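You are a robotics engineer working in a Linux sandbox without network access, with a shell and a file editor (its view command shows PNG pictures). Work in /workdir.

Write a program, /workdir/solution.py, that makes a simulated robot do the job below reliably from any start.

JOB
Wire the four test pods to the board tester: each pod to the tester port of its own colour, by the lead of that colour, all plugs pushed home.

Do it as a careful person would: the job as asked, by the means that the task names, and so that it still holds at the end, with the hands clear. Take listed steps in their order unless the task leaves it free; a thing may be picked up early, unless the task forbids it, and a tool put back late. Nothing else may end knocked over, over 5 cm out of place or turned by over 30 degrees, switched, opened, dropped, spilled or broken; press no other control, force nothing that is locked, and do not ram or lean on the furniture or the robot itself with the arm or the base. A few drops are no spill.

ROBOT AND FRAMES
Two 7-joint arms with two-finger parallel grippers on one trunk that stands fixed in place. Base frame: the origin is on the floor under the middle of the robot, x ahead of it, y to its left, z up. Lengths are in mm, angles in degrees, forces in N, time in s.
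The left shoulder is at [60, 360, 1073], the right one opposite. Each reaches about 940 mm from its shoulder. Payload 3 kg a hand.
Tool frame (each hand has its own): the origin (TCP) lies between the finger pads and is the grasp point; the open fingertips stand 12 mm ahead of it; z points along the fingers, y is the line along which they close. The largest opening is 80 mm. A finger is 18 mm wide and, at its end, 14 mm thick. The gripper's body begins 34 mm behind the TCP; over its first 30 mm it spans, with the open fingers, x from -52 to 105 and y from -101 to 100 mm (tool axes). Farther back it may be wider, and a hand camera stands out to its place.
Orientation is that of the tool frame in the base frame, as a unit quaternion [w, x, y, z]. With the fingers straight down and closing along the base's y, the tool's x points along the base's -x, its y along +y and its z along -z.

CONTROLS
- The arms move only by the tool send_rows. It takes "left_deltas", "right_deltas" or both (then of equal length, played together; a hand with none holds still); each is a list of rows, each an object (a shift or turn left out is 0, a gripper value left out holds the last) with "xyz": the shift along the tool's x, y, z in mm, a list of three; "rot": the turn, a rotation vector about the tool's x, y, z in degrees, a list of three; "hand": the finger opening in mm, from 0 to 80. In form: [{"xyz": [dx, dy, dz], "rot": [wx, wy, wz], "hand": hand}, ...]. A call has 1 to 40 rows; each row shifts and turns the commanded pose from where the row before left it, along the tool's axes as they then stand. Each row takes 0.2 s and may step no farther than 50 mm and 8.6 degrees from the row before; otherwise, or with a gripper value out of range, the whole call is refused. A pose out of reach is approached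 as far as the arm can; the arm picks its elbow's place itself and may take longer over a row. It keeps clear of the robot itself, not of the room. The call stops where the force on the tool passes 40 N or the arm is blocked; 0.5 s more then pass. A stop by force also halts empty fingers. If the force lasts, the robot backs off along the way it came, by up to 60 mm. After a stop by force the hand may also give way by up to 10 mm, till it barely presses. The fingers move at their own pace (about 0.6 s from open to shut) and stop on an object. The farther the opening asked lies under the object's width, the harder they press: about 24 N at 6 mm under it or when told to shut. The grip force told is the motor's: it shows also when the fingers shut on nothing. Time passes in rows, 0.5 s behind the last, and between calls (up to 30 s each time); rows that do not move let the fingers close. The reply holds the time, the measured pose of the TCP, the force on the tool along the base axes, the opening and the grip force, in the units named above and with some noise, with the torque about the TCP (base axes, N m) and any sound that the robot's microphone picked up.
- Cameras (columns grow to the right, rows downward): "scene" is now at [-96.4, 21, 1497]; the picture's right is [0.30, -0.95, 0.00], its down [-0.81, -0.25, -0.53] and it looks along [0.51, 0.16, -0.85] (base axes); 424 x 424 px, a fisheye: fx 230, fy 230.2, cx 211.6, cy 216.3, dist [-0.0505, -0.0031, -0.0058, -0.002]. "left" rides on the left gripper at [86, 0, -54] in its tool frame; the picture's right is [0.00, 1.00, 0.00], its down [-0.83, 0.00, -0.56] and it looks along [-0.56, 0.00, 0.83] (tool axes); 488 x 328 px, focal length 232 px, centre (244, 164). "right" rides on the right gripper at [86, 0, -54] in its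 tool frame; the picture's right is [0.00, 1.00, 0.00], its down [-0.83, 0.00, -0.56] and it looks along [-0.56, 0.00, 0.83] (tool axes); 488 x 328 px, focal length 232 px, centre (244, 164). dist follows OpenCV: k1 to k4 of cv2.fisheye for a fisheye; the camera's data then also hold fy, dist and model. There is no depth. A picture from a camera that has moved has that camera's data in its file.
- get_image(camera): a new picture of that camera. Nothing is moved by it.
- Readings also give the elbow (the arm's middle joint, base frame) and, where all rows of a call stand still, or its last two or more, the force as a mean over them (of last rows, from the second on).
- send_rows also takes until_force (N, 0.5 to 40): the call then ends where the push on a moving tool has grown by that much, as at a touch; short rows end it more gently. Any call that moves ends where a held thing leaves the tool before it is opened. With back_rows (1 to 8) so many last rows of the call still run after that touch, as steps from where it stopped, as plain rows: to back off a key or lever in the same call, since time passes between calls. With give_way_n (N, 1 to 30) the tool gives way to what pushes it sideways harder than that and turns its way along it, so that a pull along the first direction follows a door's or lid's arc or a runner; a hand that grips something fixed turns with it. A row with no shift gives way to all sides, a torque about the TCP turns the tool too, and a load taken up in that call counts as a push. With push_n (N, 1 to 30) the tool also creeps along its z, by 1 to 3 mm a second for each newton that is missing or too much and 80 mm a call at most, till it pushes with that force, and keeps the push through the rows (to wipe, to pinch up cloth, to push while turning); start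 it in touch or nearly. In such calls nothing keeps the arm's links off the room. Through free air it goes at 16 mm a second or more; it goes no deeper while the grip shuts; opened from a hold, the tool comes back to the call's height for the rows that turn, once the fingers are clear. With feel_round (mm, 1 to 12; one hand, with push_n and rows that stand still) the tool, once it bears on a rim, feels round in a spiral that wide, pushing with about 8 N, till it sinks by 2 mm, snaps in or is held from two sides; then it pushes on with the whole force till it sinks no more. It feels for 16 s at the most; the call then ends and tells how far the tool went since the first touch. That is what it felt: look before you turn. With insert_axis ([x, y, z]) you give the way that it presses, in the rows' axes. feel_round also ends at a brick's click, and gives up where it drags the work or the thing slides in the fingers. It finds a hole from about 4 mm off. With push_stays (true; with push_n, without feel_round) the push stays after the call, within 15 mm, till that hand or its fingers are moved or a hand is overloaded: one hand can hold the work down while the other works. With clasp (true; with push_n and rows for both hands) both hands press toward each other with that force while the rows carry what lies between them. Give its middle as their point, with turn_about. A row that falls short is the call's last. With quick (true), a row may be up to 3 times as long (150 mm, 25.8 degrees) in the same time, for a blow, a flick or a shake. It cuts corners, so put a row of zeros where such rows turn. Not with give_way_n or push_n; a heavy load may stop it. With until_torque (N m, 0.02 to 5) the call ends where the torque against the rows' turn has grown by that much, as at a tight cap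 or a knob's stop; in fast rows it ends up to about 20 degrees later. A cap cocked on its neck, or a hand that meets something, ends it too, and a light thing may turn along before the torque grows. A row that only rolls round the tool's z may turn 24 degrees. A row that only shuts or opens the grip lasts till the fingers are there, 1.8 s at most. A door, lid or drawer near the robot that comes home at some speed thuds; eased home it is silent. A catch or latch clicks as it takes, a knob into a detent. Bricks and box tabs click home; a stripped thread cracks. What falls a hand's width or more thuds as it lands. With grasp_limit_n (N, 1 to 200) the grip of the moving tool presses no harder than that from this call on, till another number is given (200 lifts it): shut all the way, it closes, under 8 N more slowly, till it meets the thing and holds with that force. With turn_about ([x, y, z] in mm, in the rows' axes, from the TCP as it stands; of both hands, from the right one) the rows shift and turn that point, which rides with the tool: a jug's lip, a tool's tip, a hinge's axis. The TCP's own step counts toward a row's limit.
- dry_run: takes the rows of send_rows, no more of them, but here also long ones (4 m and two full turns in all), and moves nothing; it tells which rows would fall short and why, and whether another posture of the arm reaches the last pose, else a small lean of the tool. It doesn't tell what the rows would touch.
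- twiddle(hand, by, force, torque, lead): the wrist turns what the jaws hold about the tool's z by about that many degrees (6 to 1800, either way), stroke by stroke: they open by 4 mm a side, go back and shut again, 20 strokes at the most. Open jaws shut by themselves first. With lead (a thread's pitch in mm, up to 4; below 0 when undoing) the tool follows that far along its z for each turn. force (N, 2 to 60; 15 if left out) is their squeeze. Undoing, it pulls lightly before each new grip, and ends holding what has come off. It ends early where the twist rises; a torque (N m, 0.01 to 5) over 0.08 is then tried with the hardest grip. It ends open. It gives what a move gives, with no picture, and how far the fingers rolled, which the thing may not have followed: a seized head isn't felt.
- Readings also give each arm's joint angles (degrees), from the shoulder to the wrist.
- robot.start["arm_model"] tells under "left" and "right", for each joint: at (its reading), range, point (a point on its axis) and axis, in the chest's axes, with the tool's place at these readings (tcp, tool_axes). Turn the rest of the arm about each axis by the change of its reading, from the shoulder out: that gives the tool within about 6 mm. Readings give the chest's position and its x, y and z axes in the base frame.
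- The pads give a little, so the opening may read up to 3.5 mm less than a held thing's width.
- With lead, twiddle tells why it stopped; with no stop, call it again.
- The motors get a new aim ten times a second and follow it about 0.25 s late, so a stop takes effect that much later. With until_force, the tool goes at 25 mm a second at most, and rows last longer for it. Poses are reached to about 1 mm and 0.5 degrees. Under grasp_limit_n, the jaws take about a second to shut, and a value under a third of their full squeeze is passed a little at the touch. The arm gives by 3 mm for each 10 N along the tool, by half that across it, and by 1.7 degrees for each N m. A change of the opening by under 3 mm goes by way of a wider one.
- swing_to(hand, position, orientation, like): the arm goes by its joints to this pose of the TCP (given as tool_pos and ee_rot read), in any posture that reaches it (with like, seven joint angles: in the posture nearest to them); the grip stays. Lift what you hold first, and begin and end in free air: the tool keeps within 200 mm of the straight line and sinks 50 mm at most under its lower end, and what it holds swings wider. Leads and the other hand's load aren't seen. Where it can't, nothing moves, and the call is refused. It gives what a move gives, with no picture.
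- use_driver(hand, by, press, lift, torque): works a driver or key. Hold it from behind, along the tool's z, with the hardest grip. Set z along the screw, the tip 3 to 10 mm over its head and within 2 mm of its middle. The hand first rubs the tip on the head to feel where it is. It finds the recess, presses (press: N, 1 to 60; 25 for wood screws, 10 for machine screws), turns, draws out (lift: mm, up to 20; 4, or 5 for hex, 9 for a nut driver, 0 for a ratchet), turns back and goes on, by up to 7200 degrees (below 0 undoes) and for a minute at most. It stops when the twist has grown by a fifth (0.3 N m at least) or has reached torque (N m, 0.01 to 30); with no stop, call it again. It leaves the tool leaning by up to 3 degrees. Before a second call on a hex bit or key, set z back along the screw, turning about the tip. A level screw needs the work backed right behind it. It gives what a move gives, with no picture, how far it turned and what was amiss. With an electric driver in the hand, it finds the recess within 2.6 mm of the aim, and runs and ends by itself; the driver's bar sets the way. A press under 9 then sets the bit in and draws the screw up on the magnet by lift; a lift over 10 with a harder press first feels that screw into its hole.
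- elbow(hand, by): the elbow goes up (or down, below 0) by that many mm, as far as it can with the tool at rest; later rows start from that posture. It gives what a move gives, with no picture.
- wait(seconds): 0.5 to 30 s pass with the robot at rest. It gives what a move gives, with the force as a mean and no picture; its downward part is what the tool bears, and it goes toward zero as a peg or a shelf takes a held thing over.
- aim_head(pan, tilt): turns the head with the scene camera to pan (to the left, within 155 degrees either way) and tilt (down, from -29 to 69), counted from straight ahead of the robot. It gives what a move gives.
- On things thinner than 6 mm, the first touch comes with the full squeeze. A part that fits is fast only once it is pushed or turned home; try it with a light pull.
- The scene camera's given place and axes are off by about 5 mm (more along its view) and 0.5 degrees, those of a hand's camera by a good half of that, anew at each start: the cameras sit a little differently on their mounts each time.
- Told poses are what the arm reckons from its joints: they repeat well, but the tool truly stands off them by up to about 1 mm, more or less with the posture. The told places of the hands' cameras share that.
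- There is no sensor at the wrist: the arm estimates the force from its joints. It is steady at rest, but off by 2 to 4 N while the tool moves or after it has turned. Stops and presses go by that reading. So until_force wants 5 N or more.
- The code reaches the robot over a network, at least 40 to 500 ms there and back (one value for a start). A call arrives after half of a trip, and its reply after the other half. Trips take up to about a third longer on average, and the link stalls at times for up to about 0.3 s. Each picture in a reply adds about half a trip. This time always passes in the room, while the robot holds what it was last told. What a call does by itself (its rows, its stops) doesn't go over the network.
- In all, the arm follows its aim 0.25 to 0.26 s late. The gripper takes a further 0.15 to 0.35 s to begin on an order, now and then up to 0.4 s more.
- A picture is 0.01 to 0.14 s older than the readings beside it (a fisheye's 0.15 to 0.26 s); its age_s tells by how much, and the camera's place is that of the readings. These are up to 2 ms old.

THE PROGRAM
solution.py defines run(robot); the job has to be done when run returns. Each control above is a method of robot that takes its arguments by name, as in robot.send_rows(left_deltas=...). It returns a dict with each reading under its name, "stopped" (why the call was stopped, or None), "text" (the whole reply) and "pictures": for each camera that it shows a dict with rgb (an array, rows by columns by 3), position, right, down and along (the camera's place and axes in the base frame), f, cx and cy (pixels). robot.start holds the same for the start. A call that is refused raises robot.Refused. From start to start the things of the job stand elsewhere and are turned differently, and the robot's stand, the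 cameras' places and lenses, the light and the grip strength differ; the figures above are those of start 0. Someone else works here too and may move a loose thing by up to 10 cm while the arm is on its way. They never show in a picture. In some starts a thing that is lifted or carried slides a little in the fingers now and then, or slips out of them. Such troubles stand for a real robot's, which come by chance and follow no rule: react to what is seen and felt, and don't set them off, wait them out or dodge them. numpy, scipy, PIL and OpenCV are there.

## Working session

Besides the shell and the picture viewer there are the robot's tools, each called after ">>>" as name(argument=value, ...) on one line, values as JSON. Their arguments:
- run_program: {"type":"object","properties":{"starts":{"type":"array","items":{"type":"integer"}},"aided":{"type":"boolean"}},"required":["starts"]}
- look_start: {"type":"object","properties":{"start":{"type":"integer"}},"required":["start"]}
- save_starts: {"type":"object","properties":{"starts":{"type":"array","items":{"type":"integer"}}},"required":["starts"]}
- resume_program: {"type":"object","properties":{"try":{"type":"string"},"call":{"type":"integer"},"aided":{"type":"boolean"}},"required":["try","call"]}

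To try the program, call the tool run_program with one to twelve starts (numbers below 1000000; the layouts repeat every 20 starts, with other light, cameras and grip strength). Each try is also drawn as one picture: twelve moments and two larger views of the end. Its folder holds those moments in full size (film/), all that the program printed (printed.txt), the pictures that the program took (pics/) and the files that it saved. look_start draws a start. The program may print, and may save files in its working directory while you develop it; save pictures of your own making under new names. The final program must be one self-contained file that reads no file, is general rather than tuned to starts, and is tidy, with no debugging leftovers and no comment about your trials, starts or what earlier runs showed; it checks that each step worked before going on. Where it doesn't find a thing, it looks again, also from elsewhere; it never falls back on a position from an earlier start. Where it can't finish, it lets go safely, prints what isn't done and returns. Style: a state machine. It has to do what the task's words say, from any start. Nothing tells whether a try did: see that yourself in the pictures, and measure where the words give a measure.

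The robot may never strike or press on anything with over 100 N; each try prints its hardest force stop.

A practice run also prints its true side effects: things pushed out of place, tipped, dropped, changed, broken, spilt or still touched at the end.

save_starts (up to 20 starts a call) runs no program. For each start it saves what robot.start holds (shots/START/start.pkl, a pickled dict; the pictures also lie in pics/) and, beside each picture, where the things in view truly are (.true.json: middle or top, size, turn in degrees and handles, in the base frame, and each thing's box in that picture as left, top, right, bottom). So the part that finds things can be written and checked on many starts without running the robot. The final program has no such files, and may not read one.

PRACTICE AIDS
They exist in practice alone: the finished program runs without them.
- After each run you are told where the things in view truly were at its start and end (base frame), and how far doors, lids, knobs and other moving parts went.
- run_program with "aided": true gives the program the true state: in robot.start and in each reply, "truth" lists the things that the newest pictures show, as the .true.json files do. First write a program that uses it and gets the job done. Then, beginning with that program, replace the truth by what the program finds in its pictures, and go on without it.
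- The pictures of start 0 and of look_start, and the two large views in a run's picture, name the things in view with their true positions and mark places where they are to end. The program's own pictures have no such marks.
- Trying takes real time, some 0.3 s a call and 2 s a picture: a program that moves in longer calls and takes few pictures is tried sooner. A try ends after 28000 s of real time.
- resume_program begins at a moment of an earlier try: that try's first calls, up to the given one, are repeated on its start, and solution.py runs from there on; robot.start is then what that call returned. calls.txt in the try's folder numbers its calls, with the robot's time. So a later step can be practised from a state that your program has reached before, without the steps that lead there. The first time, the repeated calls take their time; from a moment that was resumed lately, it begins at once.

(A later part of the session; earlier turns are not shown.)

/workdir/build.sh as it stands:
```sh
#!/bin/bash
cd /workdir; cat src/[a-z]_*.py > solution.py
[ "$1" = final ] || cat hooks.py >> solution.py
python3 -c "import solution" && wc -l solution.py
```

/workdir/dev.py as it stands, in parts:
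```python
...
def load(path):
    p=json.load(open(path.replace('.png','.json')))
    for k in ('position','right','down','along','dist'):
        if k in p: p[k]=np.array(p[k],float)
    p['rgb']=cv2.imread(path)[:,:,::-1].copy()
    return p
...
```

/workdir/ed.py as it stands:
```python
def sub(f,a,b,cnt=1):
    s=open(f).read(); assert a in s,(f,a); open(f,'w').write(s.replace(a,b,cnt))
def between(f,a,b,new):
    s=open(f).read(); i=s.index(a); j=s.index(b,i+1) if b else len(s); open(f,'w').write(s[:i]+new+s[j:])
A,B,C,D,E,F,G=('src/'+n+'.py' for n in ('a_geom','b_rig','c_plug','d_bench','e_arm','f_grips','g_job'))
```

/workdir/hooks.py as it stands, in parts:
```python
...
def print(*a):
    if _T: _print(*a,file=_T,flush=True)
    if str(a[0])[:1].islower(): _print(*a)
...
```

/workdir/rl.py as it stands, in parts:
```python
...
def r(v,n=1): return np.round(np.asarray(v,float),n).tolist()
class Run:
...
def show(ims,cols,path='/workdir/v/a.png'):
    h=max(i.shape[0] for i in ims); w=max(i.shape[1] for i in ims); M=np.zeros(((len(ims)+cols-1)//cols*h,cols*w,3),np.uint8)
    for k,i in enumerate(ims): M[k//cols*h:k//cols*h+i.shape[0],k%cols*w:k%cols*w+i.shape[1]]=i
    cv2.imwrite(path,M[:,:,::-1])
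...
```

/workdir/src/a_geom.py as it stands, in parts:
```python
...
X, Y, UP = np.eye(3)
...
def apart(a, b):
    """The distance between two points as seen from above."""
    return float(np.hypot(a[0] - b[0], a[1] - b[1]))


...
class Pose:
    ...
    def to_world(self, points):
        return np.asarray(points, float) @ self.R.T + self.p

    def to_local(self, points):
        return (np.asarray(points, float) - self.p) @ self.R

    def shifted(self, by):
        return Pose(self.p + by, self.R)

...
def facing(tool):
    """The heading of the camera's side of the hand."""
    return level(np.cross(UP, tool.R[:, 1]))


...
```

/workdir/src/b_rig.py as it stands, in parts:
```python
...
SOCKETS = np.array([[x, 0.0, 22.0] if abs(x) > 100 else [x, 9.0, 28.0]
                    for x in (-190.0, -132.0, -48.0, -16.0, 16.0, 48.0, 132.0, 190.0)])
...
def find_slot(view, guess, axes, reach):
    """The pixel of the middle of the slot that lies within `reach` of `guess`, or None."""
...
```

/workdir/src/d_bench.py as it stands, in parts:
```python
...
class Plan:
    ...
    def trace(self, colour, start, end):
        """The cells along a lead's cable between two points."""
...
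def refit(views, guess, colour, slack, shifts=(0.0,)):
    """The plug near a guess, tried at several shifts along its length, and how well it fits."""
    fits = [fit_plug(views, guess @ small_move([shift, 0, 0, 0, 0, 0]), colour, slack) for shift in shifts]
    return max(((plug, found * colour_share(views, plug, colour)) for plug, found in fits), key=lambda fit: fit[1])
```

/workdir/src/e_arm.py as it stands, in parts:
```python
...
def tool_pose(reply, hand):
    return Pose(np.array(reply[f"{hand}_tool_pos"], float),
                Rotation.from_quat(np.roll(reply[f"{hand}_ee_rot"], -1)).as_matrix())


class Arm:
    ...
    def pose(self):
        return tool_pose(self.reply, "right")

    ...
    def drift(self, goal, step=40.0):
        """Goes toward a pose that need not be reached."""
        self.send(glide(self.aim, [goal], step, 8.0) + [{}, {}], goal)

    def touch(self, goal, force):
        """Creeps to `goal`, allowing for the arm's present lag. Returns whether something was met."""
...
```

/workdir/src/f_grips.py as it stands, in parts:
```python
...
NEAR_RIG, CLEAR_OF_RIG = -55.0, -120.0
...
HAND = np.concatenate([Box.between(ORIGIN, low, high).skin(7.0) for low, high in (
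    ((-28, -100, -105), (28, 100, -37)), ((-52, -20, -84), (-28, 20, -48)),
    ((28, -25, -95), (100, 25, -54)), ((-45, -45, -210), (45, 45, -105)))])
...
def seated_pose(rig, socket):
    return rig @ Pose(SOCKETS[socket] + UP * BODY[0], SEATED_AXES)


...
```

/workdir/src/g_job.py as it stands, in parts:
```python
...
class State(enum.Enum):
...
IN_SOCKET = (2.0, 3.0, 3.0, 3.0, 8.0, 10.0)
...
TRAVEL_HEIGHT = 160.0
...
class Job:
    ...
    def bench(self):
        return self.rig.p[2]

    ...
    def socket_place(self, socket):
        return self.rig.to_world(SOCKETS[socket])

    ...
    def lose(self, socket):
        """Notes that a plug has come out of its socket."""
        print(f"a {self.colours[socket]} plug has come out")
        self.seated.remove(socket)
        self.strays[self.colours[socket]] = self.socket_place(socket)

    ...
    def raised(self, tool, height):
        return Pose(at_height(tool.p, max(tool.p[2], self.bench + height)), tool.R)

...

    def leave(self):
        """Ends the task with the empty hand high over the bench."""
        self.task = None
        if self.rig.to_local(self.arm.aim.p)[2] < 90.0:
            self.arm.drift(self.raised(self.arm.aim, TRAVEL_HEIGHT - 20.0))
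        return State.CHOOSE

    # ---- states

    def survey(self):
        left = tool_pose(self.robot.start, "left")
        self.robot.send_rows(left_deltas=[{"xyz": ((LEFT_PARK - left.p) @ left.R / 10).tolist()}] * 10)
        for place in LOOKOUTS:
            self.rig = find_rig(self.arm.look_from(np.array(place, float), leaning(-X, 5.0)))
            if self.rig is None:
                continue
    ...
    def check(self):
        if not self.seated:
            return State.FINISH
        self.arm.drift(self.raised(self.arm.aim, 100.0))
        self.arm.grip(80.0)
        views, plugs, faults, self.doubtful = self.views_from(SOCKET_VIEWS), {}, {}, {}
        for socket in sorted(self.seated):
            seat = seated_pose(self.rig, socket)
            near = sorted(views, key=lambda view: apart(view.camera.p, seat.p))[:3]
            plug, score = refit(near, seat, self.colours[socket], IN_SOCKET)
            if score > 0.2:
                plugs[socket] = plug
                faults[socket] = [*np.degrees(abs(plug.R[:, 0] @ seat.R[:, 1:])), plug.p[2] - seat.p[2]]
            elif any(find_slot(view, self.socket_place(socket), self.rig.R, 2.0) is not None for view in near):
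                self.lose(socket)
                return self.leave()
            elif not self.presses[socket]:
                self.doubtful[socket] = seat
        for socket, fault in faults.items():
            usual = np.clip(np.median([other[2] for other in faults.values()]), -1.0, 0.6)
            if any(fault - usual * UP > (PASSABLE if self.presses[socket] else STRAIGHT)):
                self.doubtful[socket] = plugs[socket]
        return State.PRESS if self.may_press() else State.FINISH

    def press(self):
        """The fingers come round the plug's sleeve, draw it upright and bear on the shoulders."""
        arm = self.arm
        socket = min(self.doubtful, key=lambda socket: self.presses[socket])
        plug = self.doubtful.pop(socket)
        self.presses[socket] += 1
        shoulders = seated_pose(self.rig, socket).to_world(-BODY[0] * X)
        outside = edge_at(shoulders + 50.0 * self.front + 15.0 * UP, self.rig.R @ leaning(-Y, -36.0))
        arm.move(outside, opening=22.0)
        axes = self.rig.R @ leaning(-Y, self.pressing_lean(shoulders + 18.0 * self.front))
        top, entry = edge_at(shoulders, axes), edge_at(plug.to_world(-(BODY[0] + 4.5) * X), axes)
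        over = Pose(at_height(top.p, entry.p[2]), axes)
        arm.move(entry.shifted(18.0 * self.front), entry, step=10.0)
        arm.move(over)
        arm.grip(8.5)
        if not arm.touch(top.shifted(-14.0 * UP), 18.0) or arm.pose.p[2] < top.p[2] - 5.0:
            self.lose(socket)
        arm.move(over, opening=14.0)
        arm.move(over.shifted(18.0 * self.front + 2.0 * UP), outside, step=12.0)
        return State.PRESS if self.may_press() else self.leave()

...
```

View /workdir/runs/047_start205/film.png

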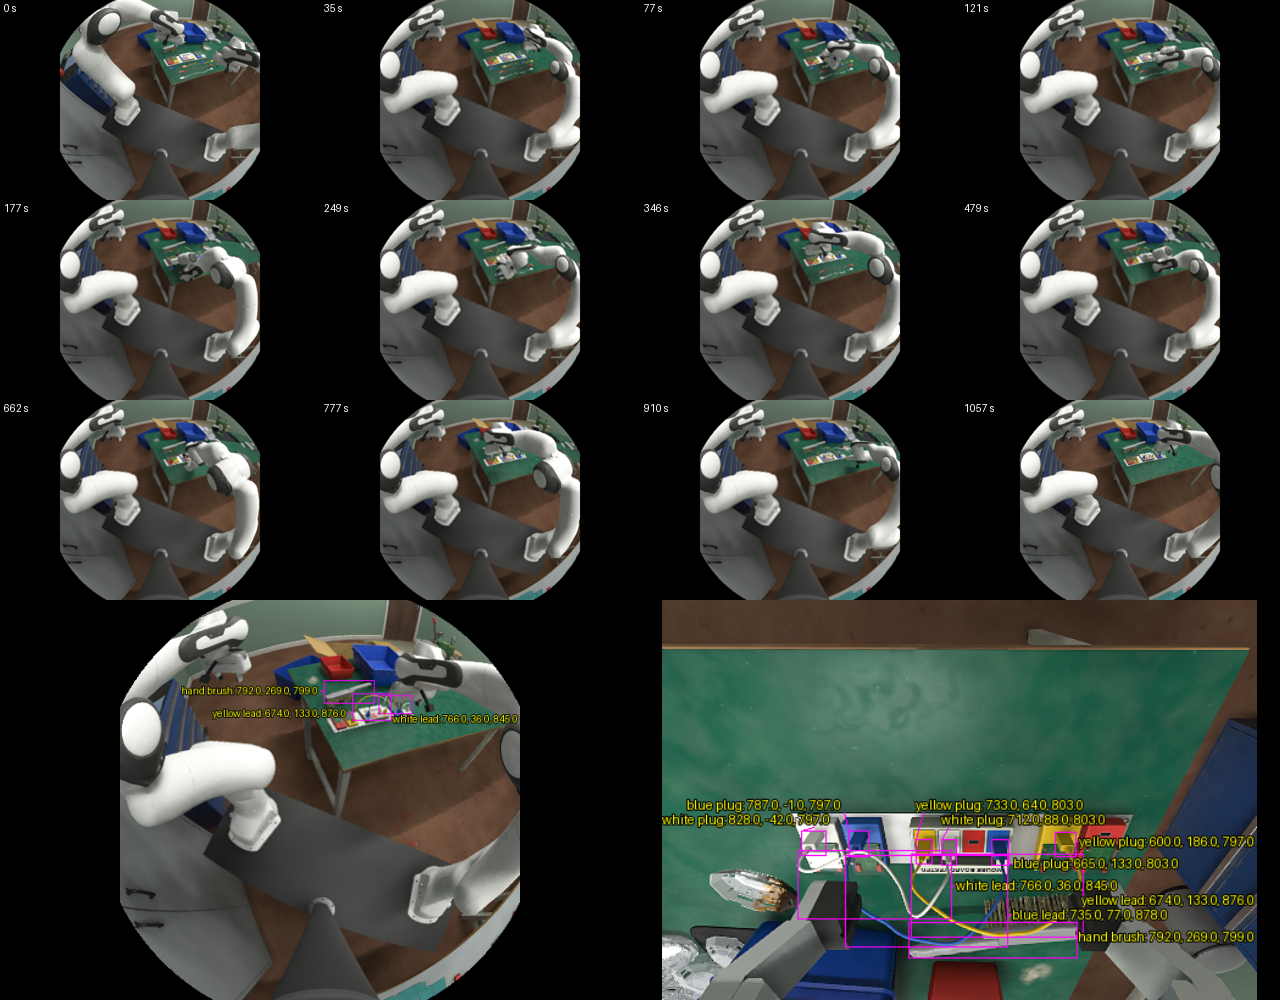

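```bash
cd /workdir && cat > t1.py <<'E'
from rl import *
R=Run('047_start205')
for i in list(range(386,450))+list(range(518,530)):
    n,k,o,p=R.log[i-1]
    if n=='send_rows':
        P=tool_pose(o,'right'); h=R.rig.R.T@facing(P)
        print(i,len(k['right_deltas']),r(R.rig.to_local(P.p),0),'hd',r(np.degrees(np.arctan2(h[0],-h[1])),0),'F',r(np.array(o['right_contact_force'])@R.rig.R,0),o.get('heard',''),(o['stopped'] or '')[:40],r(o['right_joint angles'],0))
    elif o.get('heard'): print(i,n,o['heard'])
show([R.v[k].rgb.clip(0,255).astype(np.uint8) for k in (110,111,112,113,114,115)],3)
E
python t1.py
```

```text
386 13 [-132.0, -44.0, 41.0] hd 0.0 F [-0.0, 1.0, -1.0]   [52.0, 50.0, -14.0, 104.0, -32.0, -18.0, 36.0]
387 10 [-131.0, -10.0, 42.0] hd 0.0 F [-1.0, -1.0, 3.0]   [47.0, 53.0, -8.0, 96.0, -34.0, -12.0, 35.0]
388 2 [-131.0, -10.0, 42.0] hd 0.0 F [-0.0, -1.0, 3.0]   [47.0, 53.0, -8.0, 96.0, -34.0, -12.0, 35.0]
389 6 [-131.0, -10.0, 66.0] hd 0.0 F [-0.0, -0.0, 1.0] pop  [46.0, 50.0, -6.0, 98.0, -34.0, -10.0, 34.0]
390 5 [-131.0, -38.0, 69.0] hd 0.0 F [1.0, -0.0, 1.0]   [50.0, 46.0, -11.0, 105.0, -34.0, -14.0, 35.0]
391 5 [-131.0, -98.0, 92.0] hd 0.0 F [-0.0, 0.0, 0.0]   [58.0, 38.0, -19.0, 120.0, -31.0, -21.0, 34.0]
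392 2 [-131.0, -99.0, 127.0] hd 0.0 F [-1.0, -0.0, 2.0]   [55.0, 32.0, -17.0, 122.0, -33.0, -17.0, 34.0]
393 16 [-109.0, -271.0, 125.0] hd 0.0 F [2.0, 2.0, 0.0]   [34.0, 16.0, 9.0, 157.0, 0.0, -33.0, -4.0]
395 24 [-158.0, -174.0, 26.0] hd -45.0 F [-2.0, -2.0, 2.0]   [56.0, 60.0, -25.0, 74.0, 46.0, 98.0, 19.0]
396 4 [-157.0, -173.0, 21.0] hd -45.0 F [1.0, 1.0, 3.0]  stopped in row 4 (right hand): the force [56.0, 61.0, -25.0, 74.0, 46.0, 98.0, 19.0]
397 2 [-157.0, -173.0, 21.0] hd -45.0 F [2.0, 2.0, 1.0]   [56.0, 61.0, -25.0, 74.0, 46.0, 98.0, 19.0]
398 5 [-157.0, -173.0, 140.0] hd -45.0 F [1.0, 1.0, -0.0]   [57.0, 49.0, -28.0, 78.0, 44.0, 106.0, 22.0]
399 13 [-170.0, -80.0, 167.0] hd 0.0 F [1.0, 1.0, 0.0]   [70.0, 47.0, -31.0, 74.0, 22.0, 80.0, -8.0]
401 7 [-0.0, -80.0, 167.0] hd 0.0 F [1.0, 4.0, -1.0]   [56.0, 49.0, -32.0, 70.0, 20.0, 81.0, -20.0]
403 7 [166.0, -90.0, 167.0] hd 0.0 F [1.0, 2.0, 2.0]   [38.0, 60.0, -32.0, 50.0, 21.0, 88.0, -30.0]
405 5 [244.0, -123.0, 117.0] hd 0.0 F [2.0, -0.0, 0.0]   [32.0, 64.0, -31.0, 51.0, 20.0, 83.0, -36.0]
407 6 [89.0, -115.0, 117.0] hd 0.0 F [1.0, 3.0, 2.0]   [51.0, 51.0, -33.0, 77.0, 21.0, 73.0, -29.0]
409 7 [-90.0, -115.0, 117.0] hd 0.0 F [1.0, 3.0, 1.0]   [66.0, 44.0, -31.0, 88.0, 21.0, 69.0, -15.0]
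411 6 [-220.0, -115.0, 117.0] hd 0.0 F [2.0, 3.0, -1.0]   [75.0, 44.0, -29.0, 86.0, 22.0, 70.0, -5.0]
414 9 [-165.0, -177.0, 44.0] hd -24.0 F [1.0, 2.0, -0.0]   [69.0, 50.0, -30.0, 89.0, 33.0, 79.0, 5.0]
416 2 [-165.0, -177.0, 35.0] hd -24.0 F [1.0, 1.0, 0.0]   [68.0, 50.0, -29.0, 89.0, 33.0, 78.0, 5.0]
417 6 [-164.0, -176.0, 19.0] hd -24.0 F [2.0, 0.0, -0.0]   [68.0, 52.0, -28.0, 88.0, 34.0, 77.0, 5.0]
418 2 [-164.0, -176.0, 19.0] hd -24.0 F [3.0, 1.0, 1.0]   [68.0, 52.0, -28.0, 88.0, 34.0, 77.0, 5.0]
419 4 [-163.0, -176.0, 130.0] hd -24.0 F [1.0, -1.0, -2.0]   [70.0, 42.0, -32.0, 90.0, 30.0, 86.0, 8.0]
420 14 [-127.0, -396.0, 129.0] hd -24.0 F [-0.0, 2.0, -0.0]   [81.0, 6.0, -40.0, 141.0, 14.0, 64.0, 9.0]
422 24 [209.0, -168.0, 28.0] hd 51.0 F [1.0, 1.0, 0.0]   [46.0, 57.0, -32.0, 84.0, -3.0, 53.0, -69.0]
423 4 [211.0, -167.0, 19.0] hd 51.0 F [2.0, 0.0, 0.0]   [46.0, 58.0, -31.0, 83.0, -2.0, 53.0, -69.0]
424 2 [211.0, -167.0, 19.0] hd 51.0 F [1.0, -0.0, -0.0]   [46.0, 58.0, -31.0, 83.0, -2.0, 53.0, -69.0]
425 6 [211.0, -167.0, 140.0] hd 51.0 F [3.0, -1.0, 0.0]   [49.0, 47.0, -35.0, 86.0, -5.0, 62.0, -72.0]
426 11 [165.0, -89.0, 167.0] hd 0.0 F [1.0, 1.0, -1.0]   [38.0, 59.0, -29.0, 51.0, 19.0, 87.0, -30.0]
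428 7 [-1.0, -81.0, 166.0] hd 0.0 F [1.0, -0.0, -1.0]   [55.0, 49.0, -30.0, 71.0, 19.0, 80.0, -20.0]
430 7 [-171.0, -81.0, 166.0] hd 0.0 F [0.0, -1.0, 0.0]   [68.0, 46.0, -28.0, 75.0, 20.0, 79.0, -7.0]
433 23 [-71.0, -88.0, 43.0] hd -135.0 F [-1.0, -2.0, -2.0]   [66.0, 47.0, -32.0, 102.0, 80.0, 43.0, 71.0]
435 2 [-70.0, -88.0, 34.0] hd -136.0 F [0.0, -4.0, -2.0]   [65.0, 48.0, -31.0, 101.0, 81.0, 42.0, 71.0]
436 5 [-69.0, -87.0, 19.0] hd -136.0 F [0.0, 1.0, 0.0]   [64.0, 50.0, -30.0, 100.0, 82.0, 42.0, 70.0]
437 2 [-69.0, -87.0, 19.0] hd -136.0 F [1.0, 2.0, 2.0]   [64.0, 50.0, -30.0, 100.0, 82.0, 42.0, 70.0]
439 11 [-124.0, -129.0, 27.0] hd -76.0 F [0.0, 3.0, 2.0]   [62.0, 50.0, -29.0, 92.0, 56.0, 68.0, 36.0]
440 4 [-121.0, -127.0, 19.0] hd -76.0 F [-0.0, -0.0, -0.0]   [62.0, 52.0, -29.0, 92.0, 56.0, 68.0, 36.0]
441 2 [-122.0, -127.0, 19.0] hd -76.0 F [-0.0, -0.0, -1.0]   [62.0, 51.0, -29.0, 92.0, 56.0, 68.0, 36.0]
442 6 [-122.0, -128.0, 139.0] hd -76.0 F [1.0, 0.0, -1.0] pop  [65.0, 39.0, -34.0, 94.0, 50.0, 75.0, 42.0]
443 14 [-171.0, -81.0, 166.0] hd 0.0 F [-0.0, 1.0, -1.0] pop  [68.0, 46.0, -29.0, 74.0, 20.0, 79.0, -7.0]
445 7 [-1.0, -80.0, 166.0] hd 0.0 F [-0.0, 0.0, -1.0]   [56.0, 49.0, -32.0, 70.0, 20.0, 80.0, -20.0]
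447 7 [165.0, -90.0, 167.0] hd 0.0 F [0.0, -0.0, -2.0]   [38.0, 59.0, -30.0, 51.0, 20.0, 87.0, -30.0]
519 6 [245.0, -123.0, 116.0] hd -0.0 F [-1.0, -1.0, 0.0]   [25.0, 61.0, -17.0, 51.0, 8.0, 81.0, -32.0]
521 10 [-17.0, -37.0, 49.0] hd -0.0 F [1.0, -1.0, -1.0]   [24.0, 51.0, 20.0, 100.0, 38.0, -12.0, -54.0]
522 10 [-15.0, -2.0, 50.0] hd -0.0 F [0.0, -3.0, 6.0]   [31.0, 54.0, 12.0, 92.0, 38.0, -6.0, -50.0]
523 2 [-16.0, -2.0, 47.0] hd 0.0 F [-2.0, 0.0, 1.0] pop  [30.0, 54.0, 14.0, 91.0, 38.0, -6.0, -50.0]
524 3 [-16.0, -2.0, 47.0] hd 0.0 F [-2.0, 0.0, 1.0]   [30.0, 54.0, 14.0, 91.0, 38.0, -6.0, -50.0]
525 2 [-16.0, -2.0, 47.0] hd 0.0 F [-1.0, 1.0, 0.0]   [30.0, 54.0, 14.0, 91.0, 38.0, -6.0, -50.0]
526 6 [-15.0, -40.0, 50.0] hd -0.0 F [-0.0, 1.0, 0.0]   [22.0, 50.0, 22.0, 101.0, 37.0, -12.0, -53.0]
527 5 [-16.0, -100.0, 94.0] hd -0.0 F [-2.0, -1.0, 0.0]   [11.0, 40.0, 32.0, 118.0, 36.0, -17.0, -54.0]
528 9 [-169.0, -79.0, 167.0] hd -0.0 F [-2.0, 1.0, 0.0]   [64.0, 45.0, -23.0, 73.0, 16.0, 79.0, -5.0]
```

View /workdir/v/a.png

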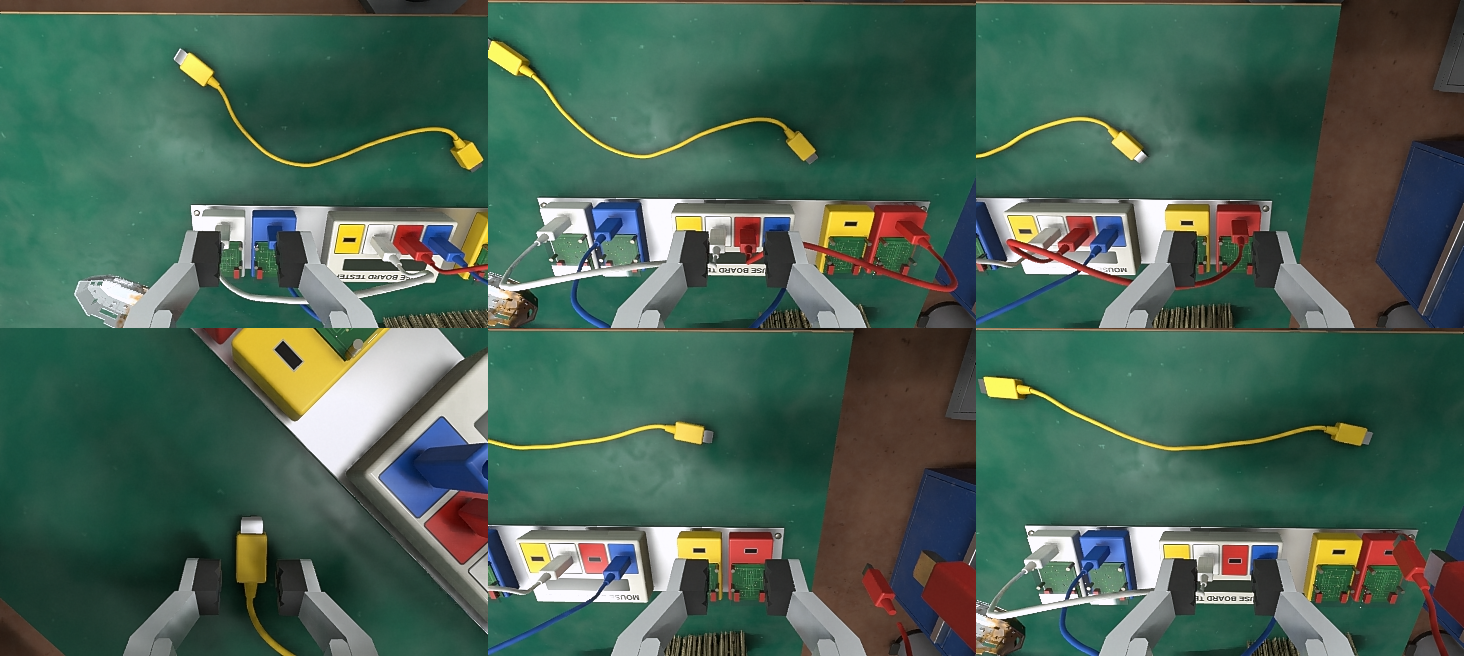

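```bash
cd /workdir && cat > t2.py <<'E'
from rl import *
import re
n=0
for d in sorted(glob.glob('runs/04[4-7]_*')):
    name=d.split('/')[1]
    if not os.path.exists(d+'/trace.txt'): continue
    ps=[int(m) for m in re.findall(r'^CHECK>\w+ #\d+ p(\d+)',open(d+'/trace.txt').read(),re.M)]
    if not ps: continue
    try: R=Run(name)
    except Exception as e: print(name,'skip',e); continue
    for p in ps:
        vs=R.v[p-4:p+1]; out=[]
        for s in range(8):
            pl=R.rig.to_world(SOCKETS[s]); near=sorted(vs,key=lambda v:apart(v.camera.p,pl))[:3]
            k=sum(find_slot(v,pl,R.rig.R,2.0) is not None for v in near); n+=1
            if k: out.append((s,k))
        if out: print(name,p,out)
print(n)
E
time python t2.py
# unexpected pops
cat > t3.py <<'E'
import glob,pickle
for d in sorted(glob.glob('runs/04[2-7]_*')):
    try: st,log=pickle.load(open(d+'/log.pkl','rb'))
    except Exception: continue
    o=[(i+1,x[2]['heard']) for i,x in enumerate(log) if x[2].get('heard') and x[2]['heard']!='snap']
    if o: print(d,o)
E
python t3.py
```

```text
045_start124 86 [(5, 1)]
045_start137 82 [(5, 1)]
047_start205 132 [(0, 2), (3, 3)]
047_start205 165 [(0, 2), (3, 3)]
047_start205 195 [(0, 2), (3, 3)]
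047_start214 74 [(4, 1)]
496
runs/042_start119 [(58, 'pop')]
runs/047_start205 [(389, 'pop'), (442, 'pop'), (443, 'pop'), (523, 'pop'), (614, 'pop')]
real	1m10.022s
user	1m7.404s
sys	0m1.407s
```

```bash
cd /workdir && cat > e1.py <<'E'
from ed import *
sub(G,'''        if not arm.touch(top.shifted(-14.0 * UP), 18.0) or arm.pose.p[2] < top.p[2] - 5.0:
            self.lose(socket)
''','''        arm.touch(top.shifted(-16.0 * UP), 17.0)
        if arm.pose.p[2] < top.p[2] - 7.0:
            self.lose(socket)
''')
between(G,'''        for socket in sorted(self.seated):
            seat = seated_pose(self.rig, socket)
            near''','''        for socket, fault in faults.items():''','''        filled = sorted(self.seated)
        for socket in filled:
            seat = seated_pose(self.rig, socket)
            near = sorted(views, key=lambda view: apart(view.camera.p, seat.p))[:3]
            plug, score = refit(near, seat, self.colours[socket], IN_SOCKET)
            if sum(find_slot(view, self.socket_place(socket), self.rig.R, 2.0) is not None for view in near) > 1:
                self.lose(socket)
            elif score > 0.2:
                plugs[socket] = plug
                faults[socket] = [*np.degrees(abs(plug.R[:, 0] @ seat.R[:, 1:])), plug.p[2] - seat.p[2]]
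            elif not self.presses[socket]:
                self.doubtful[socket] = seat
        if len(self.seated) < len(filled):
            return self.leave()
''')
between(G,'    def leave(self):','    # ---- states','''    def leave(self):
        """Ends the task with the empty hand high over the bench. Beside the rig it draws
        back before it rises, so as not to hook a cable."""
        arm, self.task = self.arm, None
        if self.rig.to_local(arm.aim.p)[2] < 90.0:
            hand = self.rig.to_local(arm.aim.to_world(HAND))
            overhang = hand[hand[:, 2] < 150.0, 1].max() - NEAR_RIG
            if overhang > 10.0 and len(self.seated) > 1:
                arm.drift(self.raised(arm.aim, 45.0))
                arm.drift(arm.aim.shifted(overhang * self.front))
            arm.drift(self.raised(arm.aim, TRAVEL_HEIGHT - 20.0))
        return State.CHOOSE

''')
E
python e1.py && grep -h "until_force.*w [89]\.\|until_force.*w 10\." runs/04[5-7]_*/trace.txt | awk '{print $6,$10,$14,$16,$17}' | sort -n | tr '\n' ';' | cut -c1-2500; echo; grep -lE "UNPLUG>|TOW>" runs/04[0-7]_*/trace.txt; ls -d runs/04[0-7]_* | wc -l
```

```text
57.1] 0.4] 0.0] 9.0 ;65.0] 14.5] 3.0] 8.4 stopped;65.6] 14.6] 2.0] 9.6 stopped;65.9] 14.8] 2.0] 9.3 stopped;66.0] 14.1] 2.0] 8.4 stopped;66.0] 14.6] -1.0] 9.0 stopped;66.0] 14.7] 1.0] 8.1 stopped;66.1] 14.5] 2.0] 9.3 stopped;66.1] 14.5] 3.0] 8.4 stopped;66.2] 14.2] 3.0] 9.6 stopped;66.2] 15.4] 2.0] 8.4 stopped;69.8] 12.5] 16.0] 8.6 ;70.0] 12.8] 2.0] 8.5 stopped;70.0] 12.9] 2.0] 9.2 stopped;70.1] 12.2] 3.0] 8.0 stopped;70.1] 12.5] 1.0] 8.5 stopped;70.1] 12.9] 2.0] 9.2 stopped;70.2] 12.8] 1.0] 9.4 stopped;70.2] 13.0] 2.0] 8.4 stopped;70.2] 13.3] 1.0] 8.5 stopped;70.2] 13.3] 4.0] 8.7 stopped;70.2] 13.4] 1.0] 9.2 stopped;70.3] 12.9] 2.0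] 8.0 stopped;70.3] 13.4] 3.0] 8.5 stopped;70.4] 13.1] 2.0] 8.3 stopped;70.4] 13.1] 3.0] 9.2 stopped;70.4] 13.2] 3.0] 9.4 stopped;70.4] 13.5] 2.0] 9.3 stopped;70.4] 13.6] 0.0] 9.4 stopped;70.4] 14.2] 1.0] 8.5 stopped;70.5] 13.3] 0.0] 8.9 stopped;70.5] 13.3] 1.0] 9.1 stopped;70.5] 13.5] 4.0] 8.2 stopped;70.6] 12.8] 2.0] 8.6 stopped;70.6] 13.2] 1.0] 8.5 stopped;70.6] 13.2] 1.0] 8.9 stopped;70.6] 13.9] 1.0] 9.0 stopped;70.6] 14.2] 0.0] 8.1 stopped;70.7] 13.1] 3.0] 8.3 stopped;70.7] 13.7] 1.0] 9.1 stopped;70.9] 13.4] 2.0] 9.0 stopped;70.9] 14.2] 2.0] 8.4 stopped;70.9] 14.6] 1.0] 9.2 stopped;71.0] 13.8] 2.0] 8.4 stopped;71.1] 13.1] 2.0] 8.2 stopped;71.3] 13.8] 1.0] 8.2 stopped;71.6] 14.0] 1.0] 9.0 stopped;71.7] 14.2] 0.0] 8.7 stopped;71.8] 14.3] 2.0] 9.6 stopped;71.9] 14.3] -1.0] 9.0 stopped;73.5] 16.9] 4.0] 9.2 stopped;

runs/042_start107/trace.txt
runs/042_start119/trace.txt
runs/046_start210/trace.txt
runs/047_start205/trace.txt
runs/047_start230/trace.txt
36
```

```bash
cd /workdir && ./build.sh && python -m py_compile solution.py && cp -r src bak/src_048
```

```text
1645 solution.py
```

>>> run_program(starts=[245,241,242,243,244,246,247,250,256,257,258,259])

```text
start 245: the program ran to its end; ended at 614 s after 395 calls; force stops 0; side effects: none; picture: runs/048_start245/film.png
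truly, at the start (base frame, mm): white lead middle [572.0, -37.0, 763.0]; white plug middle [447.0, 79.0, 765.0], turned -133.0 degrees; white plug middle [697.0, -154.0, 765.0], turned -133.0 degrees; red lead middle [630.0, -19.0, 763.0]; red plug middle [511.0, 103.0, 765.0], turned -136.0 degrees; red plug middle [749.0, -141.0, 765.0], turned -136.0 degrees; yellow lead middle [702.0, -21.0, 763.0]; yellow plug middle [582.0, 99.0, 766.0], turned -133.0 degrees; yellow plug middle [818.0, -145.0, 765.0], turned -136.0 degrees; blue lead middle [626.0, 70.0, 763.0]; blue plug middle [508.0, 192.0, 765.0], turned -136.0 degrees; blue plug middle [743.0, -54.0, 766.0], turned -139.0 degrees; hand brush middle [792.0, 269.0, 799.0], turned 143.0 degrees
truly, at the end (base frame, mm): white lead middle [785.0, 36.0, 879.0]; white plug middle [711.0, 88.0, 802.0], turned -45.0 degrees; white plug middle [828.0, -42.0, 797.0], turned 135.0 degrees; red lead middle [631.0, 189.0, 877.0]; red plug middle [559.0, 227.0, 797.0], turned -45.0 degrees; red plug middle [689.0, 110.0, 803.0], turned 135.0 degrees; yellow lead middle [679.0, 151.0, 871.0]; yellow plug middle [600.0, 186.0, 796.0], turned -45.0 degrees; yellow plug middle [734.0, 65.0, 803.0], turned 135.0 degrees; blue lead middle [745.0, 87.0, 869.0]; blue plug middle [665.0, 134.0, 803.0], turned -45.0 degrees; blue plug middle [787.0, -1.0, 797.0], turned 135.0 degrees; hand brush middle [792.0, 269.0, 799.0], turned 143.0 degrees

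start 241: the program ran to its end; ended at 562 s after 373 calls; force stops 0; side effects: none; picture: runs/048_start241/film.png
truly, at the start (base frame, mm): white lead middle [558.0, -59.0, 763.0]; white plug middle [693.0, -164.0, 765.0], turned -128.0 degrees; red lead middle [500.0, 24.0, 763.0]; red plug middle [611.0, -106.0, 769.0], turned -142.0 degrees; yellow lead middle [582.0, 14.0, 763.0]; yellow plug middle [711.0, -97.0, 765.0], turned -131.0 degrees; blue lead middle [500.0, 122.0, 763.0]; blue plug middle [627.0, 8.0, 765.0], turned -132.0 degrees; hand brush middle [686.0, 304.0, 799.0], turned 143.0 degrees
truly, at the end (base frame, mm): white lead middle [665.0, 77.0, 876.0]; white plug middle [605.0, 123.0, 803.0], turned -45.0 degrees; white plug middle [722.0, -6.0, 796.0], turned 135.0 degrees; red lead middle [525.0, 225.0, 877.0]; red plug middle [453.0, 262.0, 797.0], turned -45.0 degrees; red plug middle [583.0, 145.0, 803.0], turned 135.0 degrees; yellow lead middle [566.0, 185.0, 872.0]; yellow plug middle [494.0, 221.0, 797.0], turned -45.0 degrees; yellow plug middle [628.0, 100.0, 802.0], turned 135.0 degrees; blue lead middle [636.0, 119.0, 875.0]; blue plug middle [560.0, 169.0, 803.0], turned -46.0 degrees; blue plug middle [681.0, 35.0, 797.0], turned 135.0 degrees; hand brush middle [686.0, 304.0, 799.0], turned 143.0 degrees

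start 242: the program ran to its end; ended at 499 s after 294 calls; force stops 0; side effects: none; picture: runs/048_start242/film.png
truly, at the start (base frame, mm): white lead middle [591.0, -129.0, 763.0]; white plug middle [447.0, -41.0, 765.0], turned -127.0 degrees; white plug middle [735.0, -219.0, 765.0], turned -118.0 degrees; red lead middle [534.0, -77.0, 764.0]; red plug middle [422.0, 49.0, 765.0], turned -136.0 degrees; red plug middle [647.0, -203.0, 765.0], turned -138.0 degrees; yellow lead middle [546.0, -36.0, 763.0]; yellow plug middle [432.0, 90.0, 765.0], turned -138.0 degrees; yellow plug middle [665.0, -157.0, 765.0], turned -133.0 degrees; blue lead middle [573.0, -9.0, 763.0]; blue plug middle [458.0, 117.0, 765.0], turned -138.0 degrees; blue plug middle [687.0, -135.0, 765.0], turned -138.0 degrees; hand brush middle [721.0, 198.0, 799.0], turned 143.0 degrees; scorched mouse shell middle [940.0, -120.0, 774.0], turned 107.0 degrees
truly, at the end (base frame, mm): white lead middle [713.0, -36.0, 880.0]; white plug middle [640.0, 16.0, 803.0], turned -45.0 degrees; white plug middle [757.0, -113.0, 797.0], turned 135.0 degrees; red lead middle [557.0, 114.0, 878.0]; red plug middle [489.0, 156.0, 797.0], turned -45.0 degrees; red plug middle [618.0, 39.0, 803.0], turned 134.0 degrees; yellow lead middle [603.0, 76.0, 874.0]; yellow plug middle [530.0, 115.0, 797.0], turned -45.0 degrees; yellow plug middle [663.0, -6.0, 803.0], turned 137.0 degrees; blue lead middle [675.0, 10.0, 875.0]; blue plug middle [596.0, 62.0, 803.0], turned -45.0 degrees; blue plug middle [716.0, -72.0, 797.0], turned 135.0 degrees; hand brush middle [721.0, 198.0, 799.0], turned 143.0 degrees

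start 243: the program ran to its end; ended at 617 s after 354 calls; force stops 0; side effects: none; picture: runs/048_start243/film.png
truly, at the start (base frame, mm): white lead middle [507.0, -40.0, 763.0]; white plug middle [381.0, 75.0, 765.0], turned -132.0 degrees; white plug middle [629.0, -160.0, 765.0], turned -138.0 degrees; red lead middle [577.0, -68.0, 763.0]; red plug middle [461.0, 58.0, 765.0], turned -139.0 degrees; red plug middle [687.0, -197.0, 765.0], turned -148.0 degrees; yellow lead middle [610.0, -32.0, 763.0]; yellow plug middle [484.0, 79.0, 766.0], turned -121.0 degrees; yellow plug middle [722.0, -159.0, 765.0], turned -141.0 degrees; blue lead middle [529.0, 70.0, 763.0]; blue plug middle [399.0, 179.0, 765.0], turned -129.0 degrees; blue plug middle [663.0, -34.0, 766.0], turned -127.0 degrees; hand brush middle [721.0, 269.0, 799.0], turned 143.0 degrees
truly, at the end (base frame, mm): white lead middle [710.0, 37.0, 854.0]; white plug middle [641.0, 88.0, 803.0], turned -45.0 degrees; white plug middle [757.0, -42.0, 797.0], turned 135.0 degrees; red lead middle [561.0, 188.0, 877.0]; red plug middle [489.0, 227.0, 797.0], turned -45.0 degrees; red plug middle [618.0, 110.0, 803.0], turned 135.0 degrees; yellow lead middle [615.0, 146.0, 872.0]; yellow plug middle [530.0, 186.0, 797.0], turned -45.0 degrees; yellow plug middle [664.0, 64.0, 803.0], turned 136.0 degrees; blue lead middle [664.0, 91.0, 863.0]; blue plug middle [595.0, 133.0, 803.0], turned -44.0 degrees; blue plug middle [716.0, -1.0, 797.0], turned 135.0 degrees; hand brush middle [721.0, 269.0, 799.0], turned 143.0 degrees

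start 244: the program ran to its end; ended at 506 s after 331 calls; force stops 0; side effects: none; picture: runs/048_start244/film.png
truly, at the start (base frame, mm): white lead middle [486.0, -27.0, 763.0]; white plug middle [605.0, -149.0, 765.0], turned -136.0 degrees; red lead middle [486.0, 27.0, 763.0]; red plug middle [609.0, -91.0, 765.0], turned -134.0 degrees; yellow lead middle [612.0, -1.0, 763.0]; yellow plug middle [486.0, 114.0, 765.0], turned -132.0 degrees; yellow plug middle [739.0, -116.0, 765.0], turned -132.0 degrees; blue lead middle [509.0, 120.0, 763.0]; blue plug middle [629.0, -1.0, 765.0], turned -135.0 degrees; hand brush middle [686.0, 304.0, 799.0], turned 143.0 degrees; reject bin middle [919.0, 467.0, 800.0], turned 132.0 degrees
truly, at the end (base frame, mm): white lead middle [678.0, 68.0, 880.0]; white plug middle [605.0, 123.0, 803.0], turned -45.0 degrees; white plug middle [722.0, -7.0, 797.0], turned 135.0 degrees; red lead middle [528.0, 228.0, 872.0]; red plug middle [453.0, 262.0, 797.0], turned -45.0 degrees; red plug middle [582.0, 145.0, 803.0], turned 134.0 degrees; yellow lead middle [575.0, 186.0, 870.0]; yellow plug middle [494.0, 221.0, 796.0], turned -45.0 degrees; yellow plug middle [628.0, 100.0, 803.0], turned 136.0 degrees; blue lead middle [641.0, 119.0, 873.0]; blue plug middle [559.0, 168.0, 803.0], turned -46.0 degrees; blue plug middle [681.0, 35.0, 797.0], turned 135.0 degrees; hand brush middle [686.0, 304.0, 799.0], turned 143.0 degrees

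start 246: the program ran to its end; ended at 622 s after 382 calls; force stops 0; side effects: none; picture: runs/048_start246/film.png
truly, at the start (base frame, mm): white lead middle [421.0, -35.0, 763.0]; white plug middle [298.0, 83.0, 765.0], turned -134.0 degrees; white plug middle [544.0, -153.0, 765.0], turned -134.0 degrees; red lead middle [430.0, 28.0, 763.0]; red plug middle [555.0, -87.0, 765.0], turned -133.0 degrees; yellow lead middle [511.0, 2.0, 763.0]; yellow plug middle [637.0, -113.0, 765.0], turned -132.0 degrees; blue lead middle [472.0, 101.0, 763.0]; blue plug middle [591.0, -21.0, 765.0], turned -136.0 degrees; hand brush middle [650.0, 269.0, 799.0], turned 143.0 degrees; reject bin middle [884.0, 431.0, 800.0], turned 132.0 degrees
truly, at the end (base frame, mm): white lead middle [644.0, 36.0, 879.0]; white plug middle [570.0, 88.0, 803.0], turned -45.0 degrees; white plug middle [687.0, -42.0, 797.0], turned 136.0 degrees; red lead middle [489.0, 193.0, 873.0]; red plug middle [417.0, 227.0, 797.0], turned -45.0 degrees; red plug middle [547.0, 110.0, 803.0], turned 135.0 degrees; yellow lead middle [538.0, 150.0, 871.0]; yellow plug middle [459.0, 186.0, 797.0], turned -45.0 degrees; yellow plug middle [592.0, 65.0, 803.0], turned 136.0 degrees; blue lead middle [605.0, 82.0, 874.0]; blue plug middle [524.0, 133.0, 803.0], turned -45.0 degrees; blue plug middle [645.0, -1.0, 797.0], turned 135.0 degrees; hand brush middle [650.0, 269.0, 799.0], turned 143.0 degrees
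grip: the fingers met something on the way down
grip: the fingers met something on the way down

start 247: the program ran to its end; ended at 614 s after 401 calls; force stops 0; side effects: none; picture: runs/048_start247/film.png
truly, at the start (base frame, mm): white lead middle [484.0, -97.0, 763.0]; white plug middle [359.0, 18.0, 765.0], turned -133.0 degrees; white plug middle [610.0, -212.0, 765.0], turned -133.0 degrees; red lead middle [587.0, -90.0, 763.0]; red plug middle [499.0, 55.0, 768.0], turned -158.0 degrees; red plug middle [702.0, -215.0, 765.0], turned -135.0 degrees; yellow lead middle [481.0, 0.0, 763.0]; yellow plug middle [347.0, 106.0, 765.0], turned -128.0 degrees; yellow plug middle [614.0, -105.0, 766.0], turned -130.0 degrees; blue lead middle [512.0, 26.0, 763.0]; blue plug middle [378.0, 131.0, 765.0], turned -128.0 degrees; blue plug middle [645.0, -80.0, 765.0], turned -128.0 degrees; hand brush middle [686.0, 234.0, 799.0], turned 143.0 degrees
truly, at the end (base frame, mm): white lead middle [686.0, 6.0, 871.0]; white plug middle [605.0, 52.0, 803.0], turned -45.0 degrees; white plug middle [722.0, -77.0, 797.0], turned 135.0 degrees; red lead middle [528.0, 158.0, 873.0]; red plug middle [453.0, 191.0, 797.0], turned -45.0 degrees; red plug middle [582.0, 75.0, 803.0], turned 134.0 degrees; yellow lead middle [588.0, 114.0, 865.0]; yellow plug middle [494.0, 150.0, 797.0], turned -45.0 degrees; yellow plug middle [628.0, 30.0, 803.0], turned 135.0 degrees; blue lead middle [642.0, 53.0, 867.0]; blue plug middle [560.0, 98.0, 803.0], turned -45.0 degrees; blue plug middle [681.0, -36.0, 797.0], turned 135.0 degrees; hand brush middle [686.0, 234.0, 799.0], turned 143.0 degrees

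start 250: the program ran to its end; ended at 841 s after 587 calls; force stops 0; side effects: none; picture: runs/048_start250/film.png
truly, at the start (base frame, mm): white lead middle [458.0, -70.0, 763.0]; white plug middle [575.0, -194.0, 765.0], turned -137.0 degrees; red lead middle [512.0, -65.0, 763.0]; red plug middle [627.0, -191.0, 765.0], turned -137.0 degrees; yellow lead middle [595.0, -63.0, 763.0]; yellow plug middle [510.0, 85.0, 765.0], turned -155.0 degrees; yellow plug middle [696.0, -199.0, 765.0], turned -142.0 degrees; blue lead middle [486.0, 44.0, 763.0]; blue plug middle [611.0, -70.0, 766.0], turned -130.0 degrees; hand brush middle [686.0, 234.0, 799.0], turned 143.0 degrees; scorched mouse shell middle [905.0, -85.0, 774.0], turned 107.0 degrees
truly, at the end (base frame, mm): white lead middle [654.0, 0.0, 814.0]; white plug middle [605.0, 52.0, 803.0], turned -46.0 degrees; white plug middle [722.0, -77.0, 797.0], turned 135.0 degrees; red lead middle [523.0, 136.0, 818.0]; red plug middle [453.0, 192.0, 797.0], turned -46.0 degrees; red plug middle [582.0, 75.0, 803.0], turned 135.0 degrees; yellow lead middle [568.0, 75.0, 801.0]; yellow plug middle [494.0, 150.0, 796.0], turned -46.0 degrees; yellow plug middle [660.0, -58.0, 775.0], turned 83.0 degrees; blue lead middle [648.0, 53.0, 863.0]; blue plug middle [560.0, 98.0, 803.0], turned -46.0 degrees; blue plug middle [681.0, -36.0, 797.0], turned 135.0 degrees; hand brush middle [686.0, 234.0, 799.0], turned 143.0 degrees
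tow: the yellow plug has slipped
not done: the yellow port of the tester has no plug

start 256: the program ran to its end; ended at 514 s after 337 calls; force stops 0; side effects: none; picture: runs/048_start256/film.png
truly, at the start (base frame, mm): white lead middle [531.0, -96.0, 763.0]; white plug middle [662.0, -205.0, 765.0], turned -129.0 degrees; red lead middle [477.0, -40.0, 764.0]; red plug middle [580.0, -175.0, 765.0], turned -141.0 degrees; yellow lead middle [531.0, -11.0, 763.0]; yellow plug middle [652.0, -131.0, 765.0], turned -135.0 degrees; blue lead middle [541.0, 26.0, 763.0]; blue plug middle [421.0, 147.0, 765.0], turned -135.0 degrees; blue plug middle [662.0, -94.0, 765.0], turned -135.0 degrees; hand brush middle [686.0, 234.0, 799.0], turned 143.0 degrees
truly, at the end (base frame, mm): white lead middle [680.0, 3.0, 877.0]; white plug middle [605.0, 52.0, 803.0], turned -45.0 degrees; white plug middle [721.0, -78.0, 797.0], turned 135.0 degrees; red lead middle [523.0, 151.0, 878.0]; red plug middle [453.0, 192.0, 797.0], turned -45.0 degrees; red plug middle [583.0, 75.0, 803.0], turned 135.0 degrees; yellow lead middle [568.0, 113.0, 873.0]; yellow plug middle [494.0, 151.0, 797.0], turned -46.0 degrees; yellow plug middle [628.0, 30.0, 802.0], turned 135.0 degrees; blue lead middle [638.0, 49.0, 874.0]; blue plug middle [560.0, 98.0, 803.0], turned -45.0 degrees; blue plug middle [681.0, -36.0, 797.0], turned 135.0 degrees; hand brush middle [686.0, 234.0, 799.0], turned 143.0 degrees

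start 257: the program ran to its end; ended at 532 s after 360 calls; force stops 0; side effects: none; picture: runs/048_start257/film.png
truly, at the start (base frame, mm): white lead middle [434.0, 25.0, 763.0]; white plug middle [314.0, 146.0, 765.0], turned -135.0 degrees; white plug middle [554.0, -96.0, 765.0], turned -135.0 degrees; red lead middle [515.0, 14.0, 763.0]; red plug middle [389.0, 130.0, 765.0], turned -133.0 degrees; red plug middle [640.0, -101.0, 765.0], turned -133.0 degrees; yellow lead middle [531.0, 60.0, 763.0]; yellow plug middle [410.0, 181.0, 765.0], turned -135.0 degrees; yellow plug middle [652.0, -60.0, 765.0], turned -135.0 degrees; blue lead middle [538.0, 109.0, 763.0]; blue plug middle [419.0, 230.0, 765.0], turned -135.0 degrees; blue plug middle [658.0, -13.0, 765.0], turned -135.0 degrees; hand brush middle [686.0, 304.0, 799.0], turned 143.0 degrees; scorched mouse shell middle [905.0, -14.0, 774.0], turned 107.0 degrees
truly, at the end (base frame, mm): white lead middle [682.0, 76.0, 878.0]; white plug middle [605.0, 123.0, 803.0], turned -45.0 degrees; white plug middle [723.0, -5.0, 797.0], turned 135.0 degrees; red lead middle [524.0, 226.0, 876.0]; red plug middle [453.0, 262.0, 797.0], turned -45.0 degrees; red plug middle [583.0, 146.0, 803.0], turned 135.0 degrees; yellow lead middle [570.0, 185.0, 873.0]; yellow plug middle [494.0, 222.0, 797.0], turned -45.0 degrees; yellow plug middle [628.0, 100.0, 803.0], turned 135.0 degrees; blue lead middle [637.0, 120.0, 874.0]; blue plug middle [560.0, 169.0, 803.0], turned -46.0 degrees; blue plug middle [681.0, 35.0, 797.0], turned 135.0 degrees; hand brush middle [686.0, 304.0, 799.0], turned 143.0 degrees
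carry: a move ended early: stopped in row 8 (right hand): the held thing left the tool; the commanded pose is now the measured one

start 258: the program ran to its end; ended at 1130 s after 690 calls; force stops 1, the hardest at 40 N; side effects: none; picture: runs/048_start258/film.png
truly, at the start (base frame, mm): white lead middle [524.0, 15.0, 763.0]; white plug middle [401.0, 133.0, 765.0], turned -134.0 degrees; white plug middle [647.0, -103.0, 765.0], turned -134.0 degrees; red lead middle [524.0, 79.0, 763.0]; red plug middle [402.0, 198.0, 765.0], turned -134.0 degrees; red plug middle [646.0, -39.0, 765.0], turned -134.0 degrees; yellow lead middle [566.0, 95.0, 763.0]; yellow plug middle [687.0, -25.0, 765.0], turned -135.0 degrees; blue lead middle [554.0, 168.0, 763.0]; blue plug middle [676.0, 49.0, 765.0], turned -135.0 degrees; hand brush middle [721.0, 340.0, 799.0], turned 143.0 degrees
truly, at the end (base frame, mm): white lead middle [724.0, 116.0, 873.0]; white plug middle [641.0, 160.0, 803.0], turned -45.0 degrees; white plug middle [758.0, 29.0, 797.0], turned 135.0 degrees; red lead middle [539.0, 209.0, 793.0]; red plug middle [398.0, 183.0, 769.0], turned 119.0 degrees; red plug middle [618.0, 181.0, 803.0], turned -43.0 degrees; yellow lead middle [612.0, 224.0, 870.0]; yellow plug middle [530.0, 257.0, 797.0], turned -45.0 degrees; yellow plug middle [665.0, 137.0, 803.0], turned 135.0 degrees; blue lead middle [657.0, 154.0, 841.0]; blue plug middle [595.0, 203.0, 803.0], turned -45.0 degrees; blue plug middle [716.0, 70.0, 797.0], turned 133.0 degrees; hand brush middle [721.0, 340.0, 799.0], turned 143.0 degrees
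tilt: the red plug has slipped
insert: the red plug has slipped
choose: no red plug can be had just now
a red plug has come out
a blue plug has come out
not done: the red pod has no plug

start 259: the program ran to its end; ended at 478 s after 308 calls; force stops 0; side effects: none; picture: runs/048_start259/film.png
truly, at the start (base frame, mm): white lead middle [495.0, -103.0, 763.0]; white plug middle [620.0, -218.0, 765.0], turned -132.0 degrees; red lead middle [465.0, 23.0, 763.0]; red plug middle [569.0, -113.0, 765.0], turned -143.0 degrees; yellow lead middle [559.0, -29.0, 763.0]; yellow plug middle [675.0, -154.0, 765.0], turned -134.0 degrees; blue lead middle [548.0, 29.0, 763.0]; blue plug middle [669.0, -92.0, 765.0], turned -135.0 degrees; hand brush middle [686.0, 234.0, 799.0], turned 143.0 degrees
truly, at the end (base frame, mm): white lead middle [681.0, 0.0, 879.0]; white plug middle [605.0, 52.0, 803.0], turned -45.0 degrees; white plug middle [722.0, -77.0, 797.0], turned 135.0 degrees; red lead middle [522.0, 151.0, 878.0]; red plug middle [453.0, 191.0, 797.0], turned -45.0 degrees; red plug middle [582.0, 74.0, 803.0], turned 134.0 degrees; yellow lead middle [568.0, 112.0, 873.0]; yellow plug middle [494.0, 151.0, 797.0], turned -45.0 degrees; yellow plug middle [628.0, 29.0, 803.0], turned 136.0 degrees; blue lead middle [638.0, 46.0, 875.0]; blue plug middle [559.0, 98.0, 803.0], turned -47.0 degrees; blue plug middle [681.0, -36.0, 797.0], turned 135.0 degrees; hand brush middle [686.0, 234.0, 799.0], turned 143.0 degrees
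```

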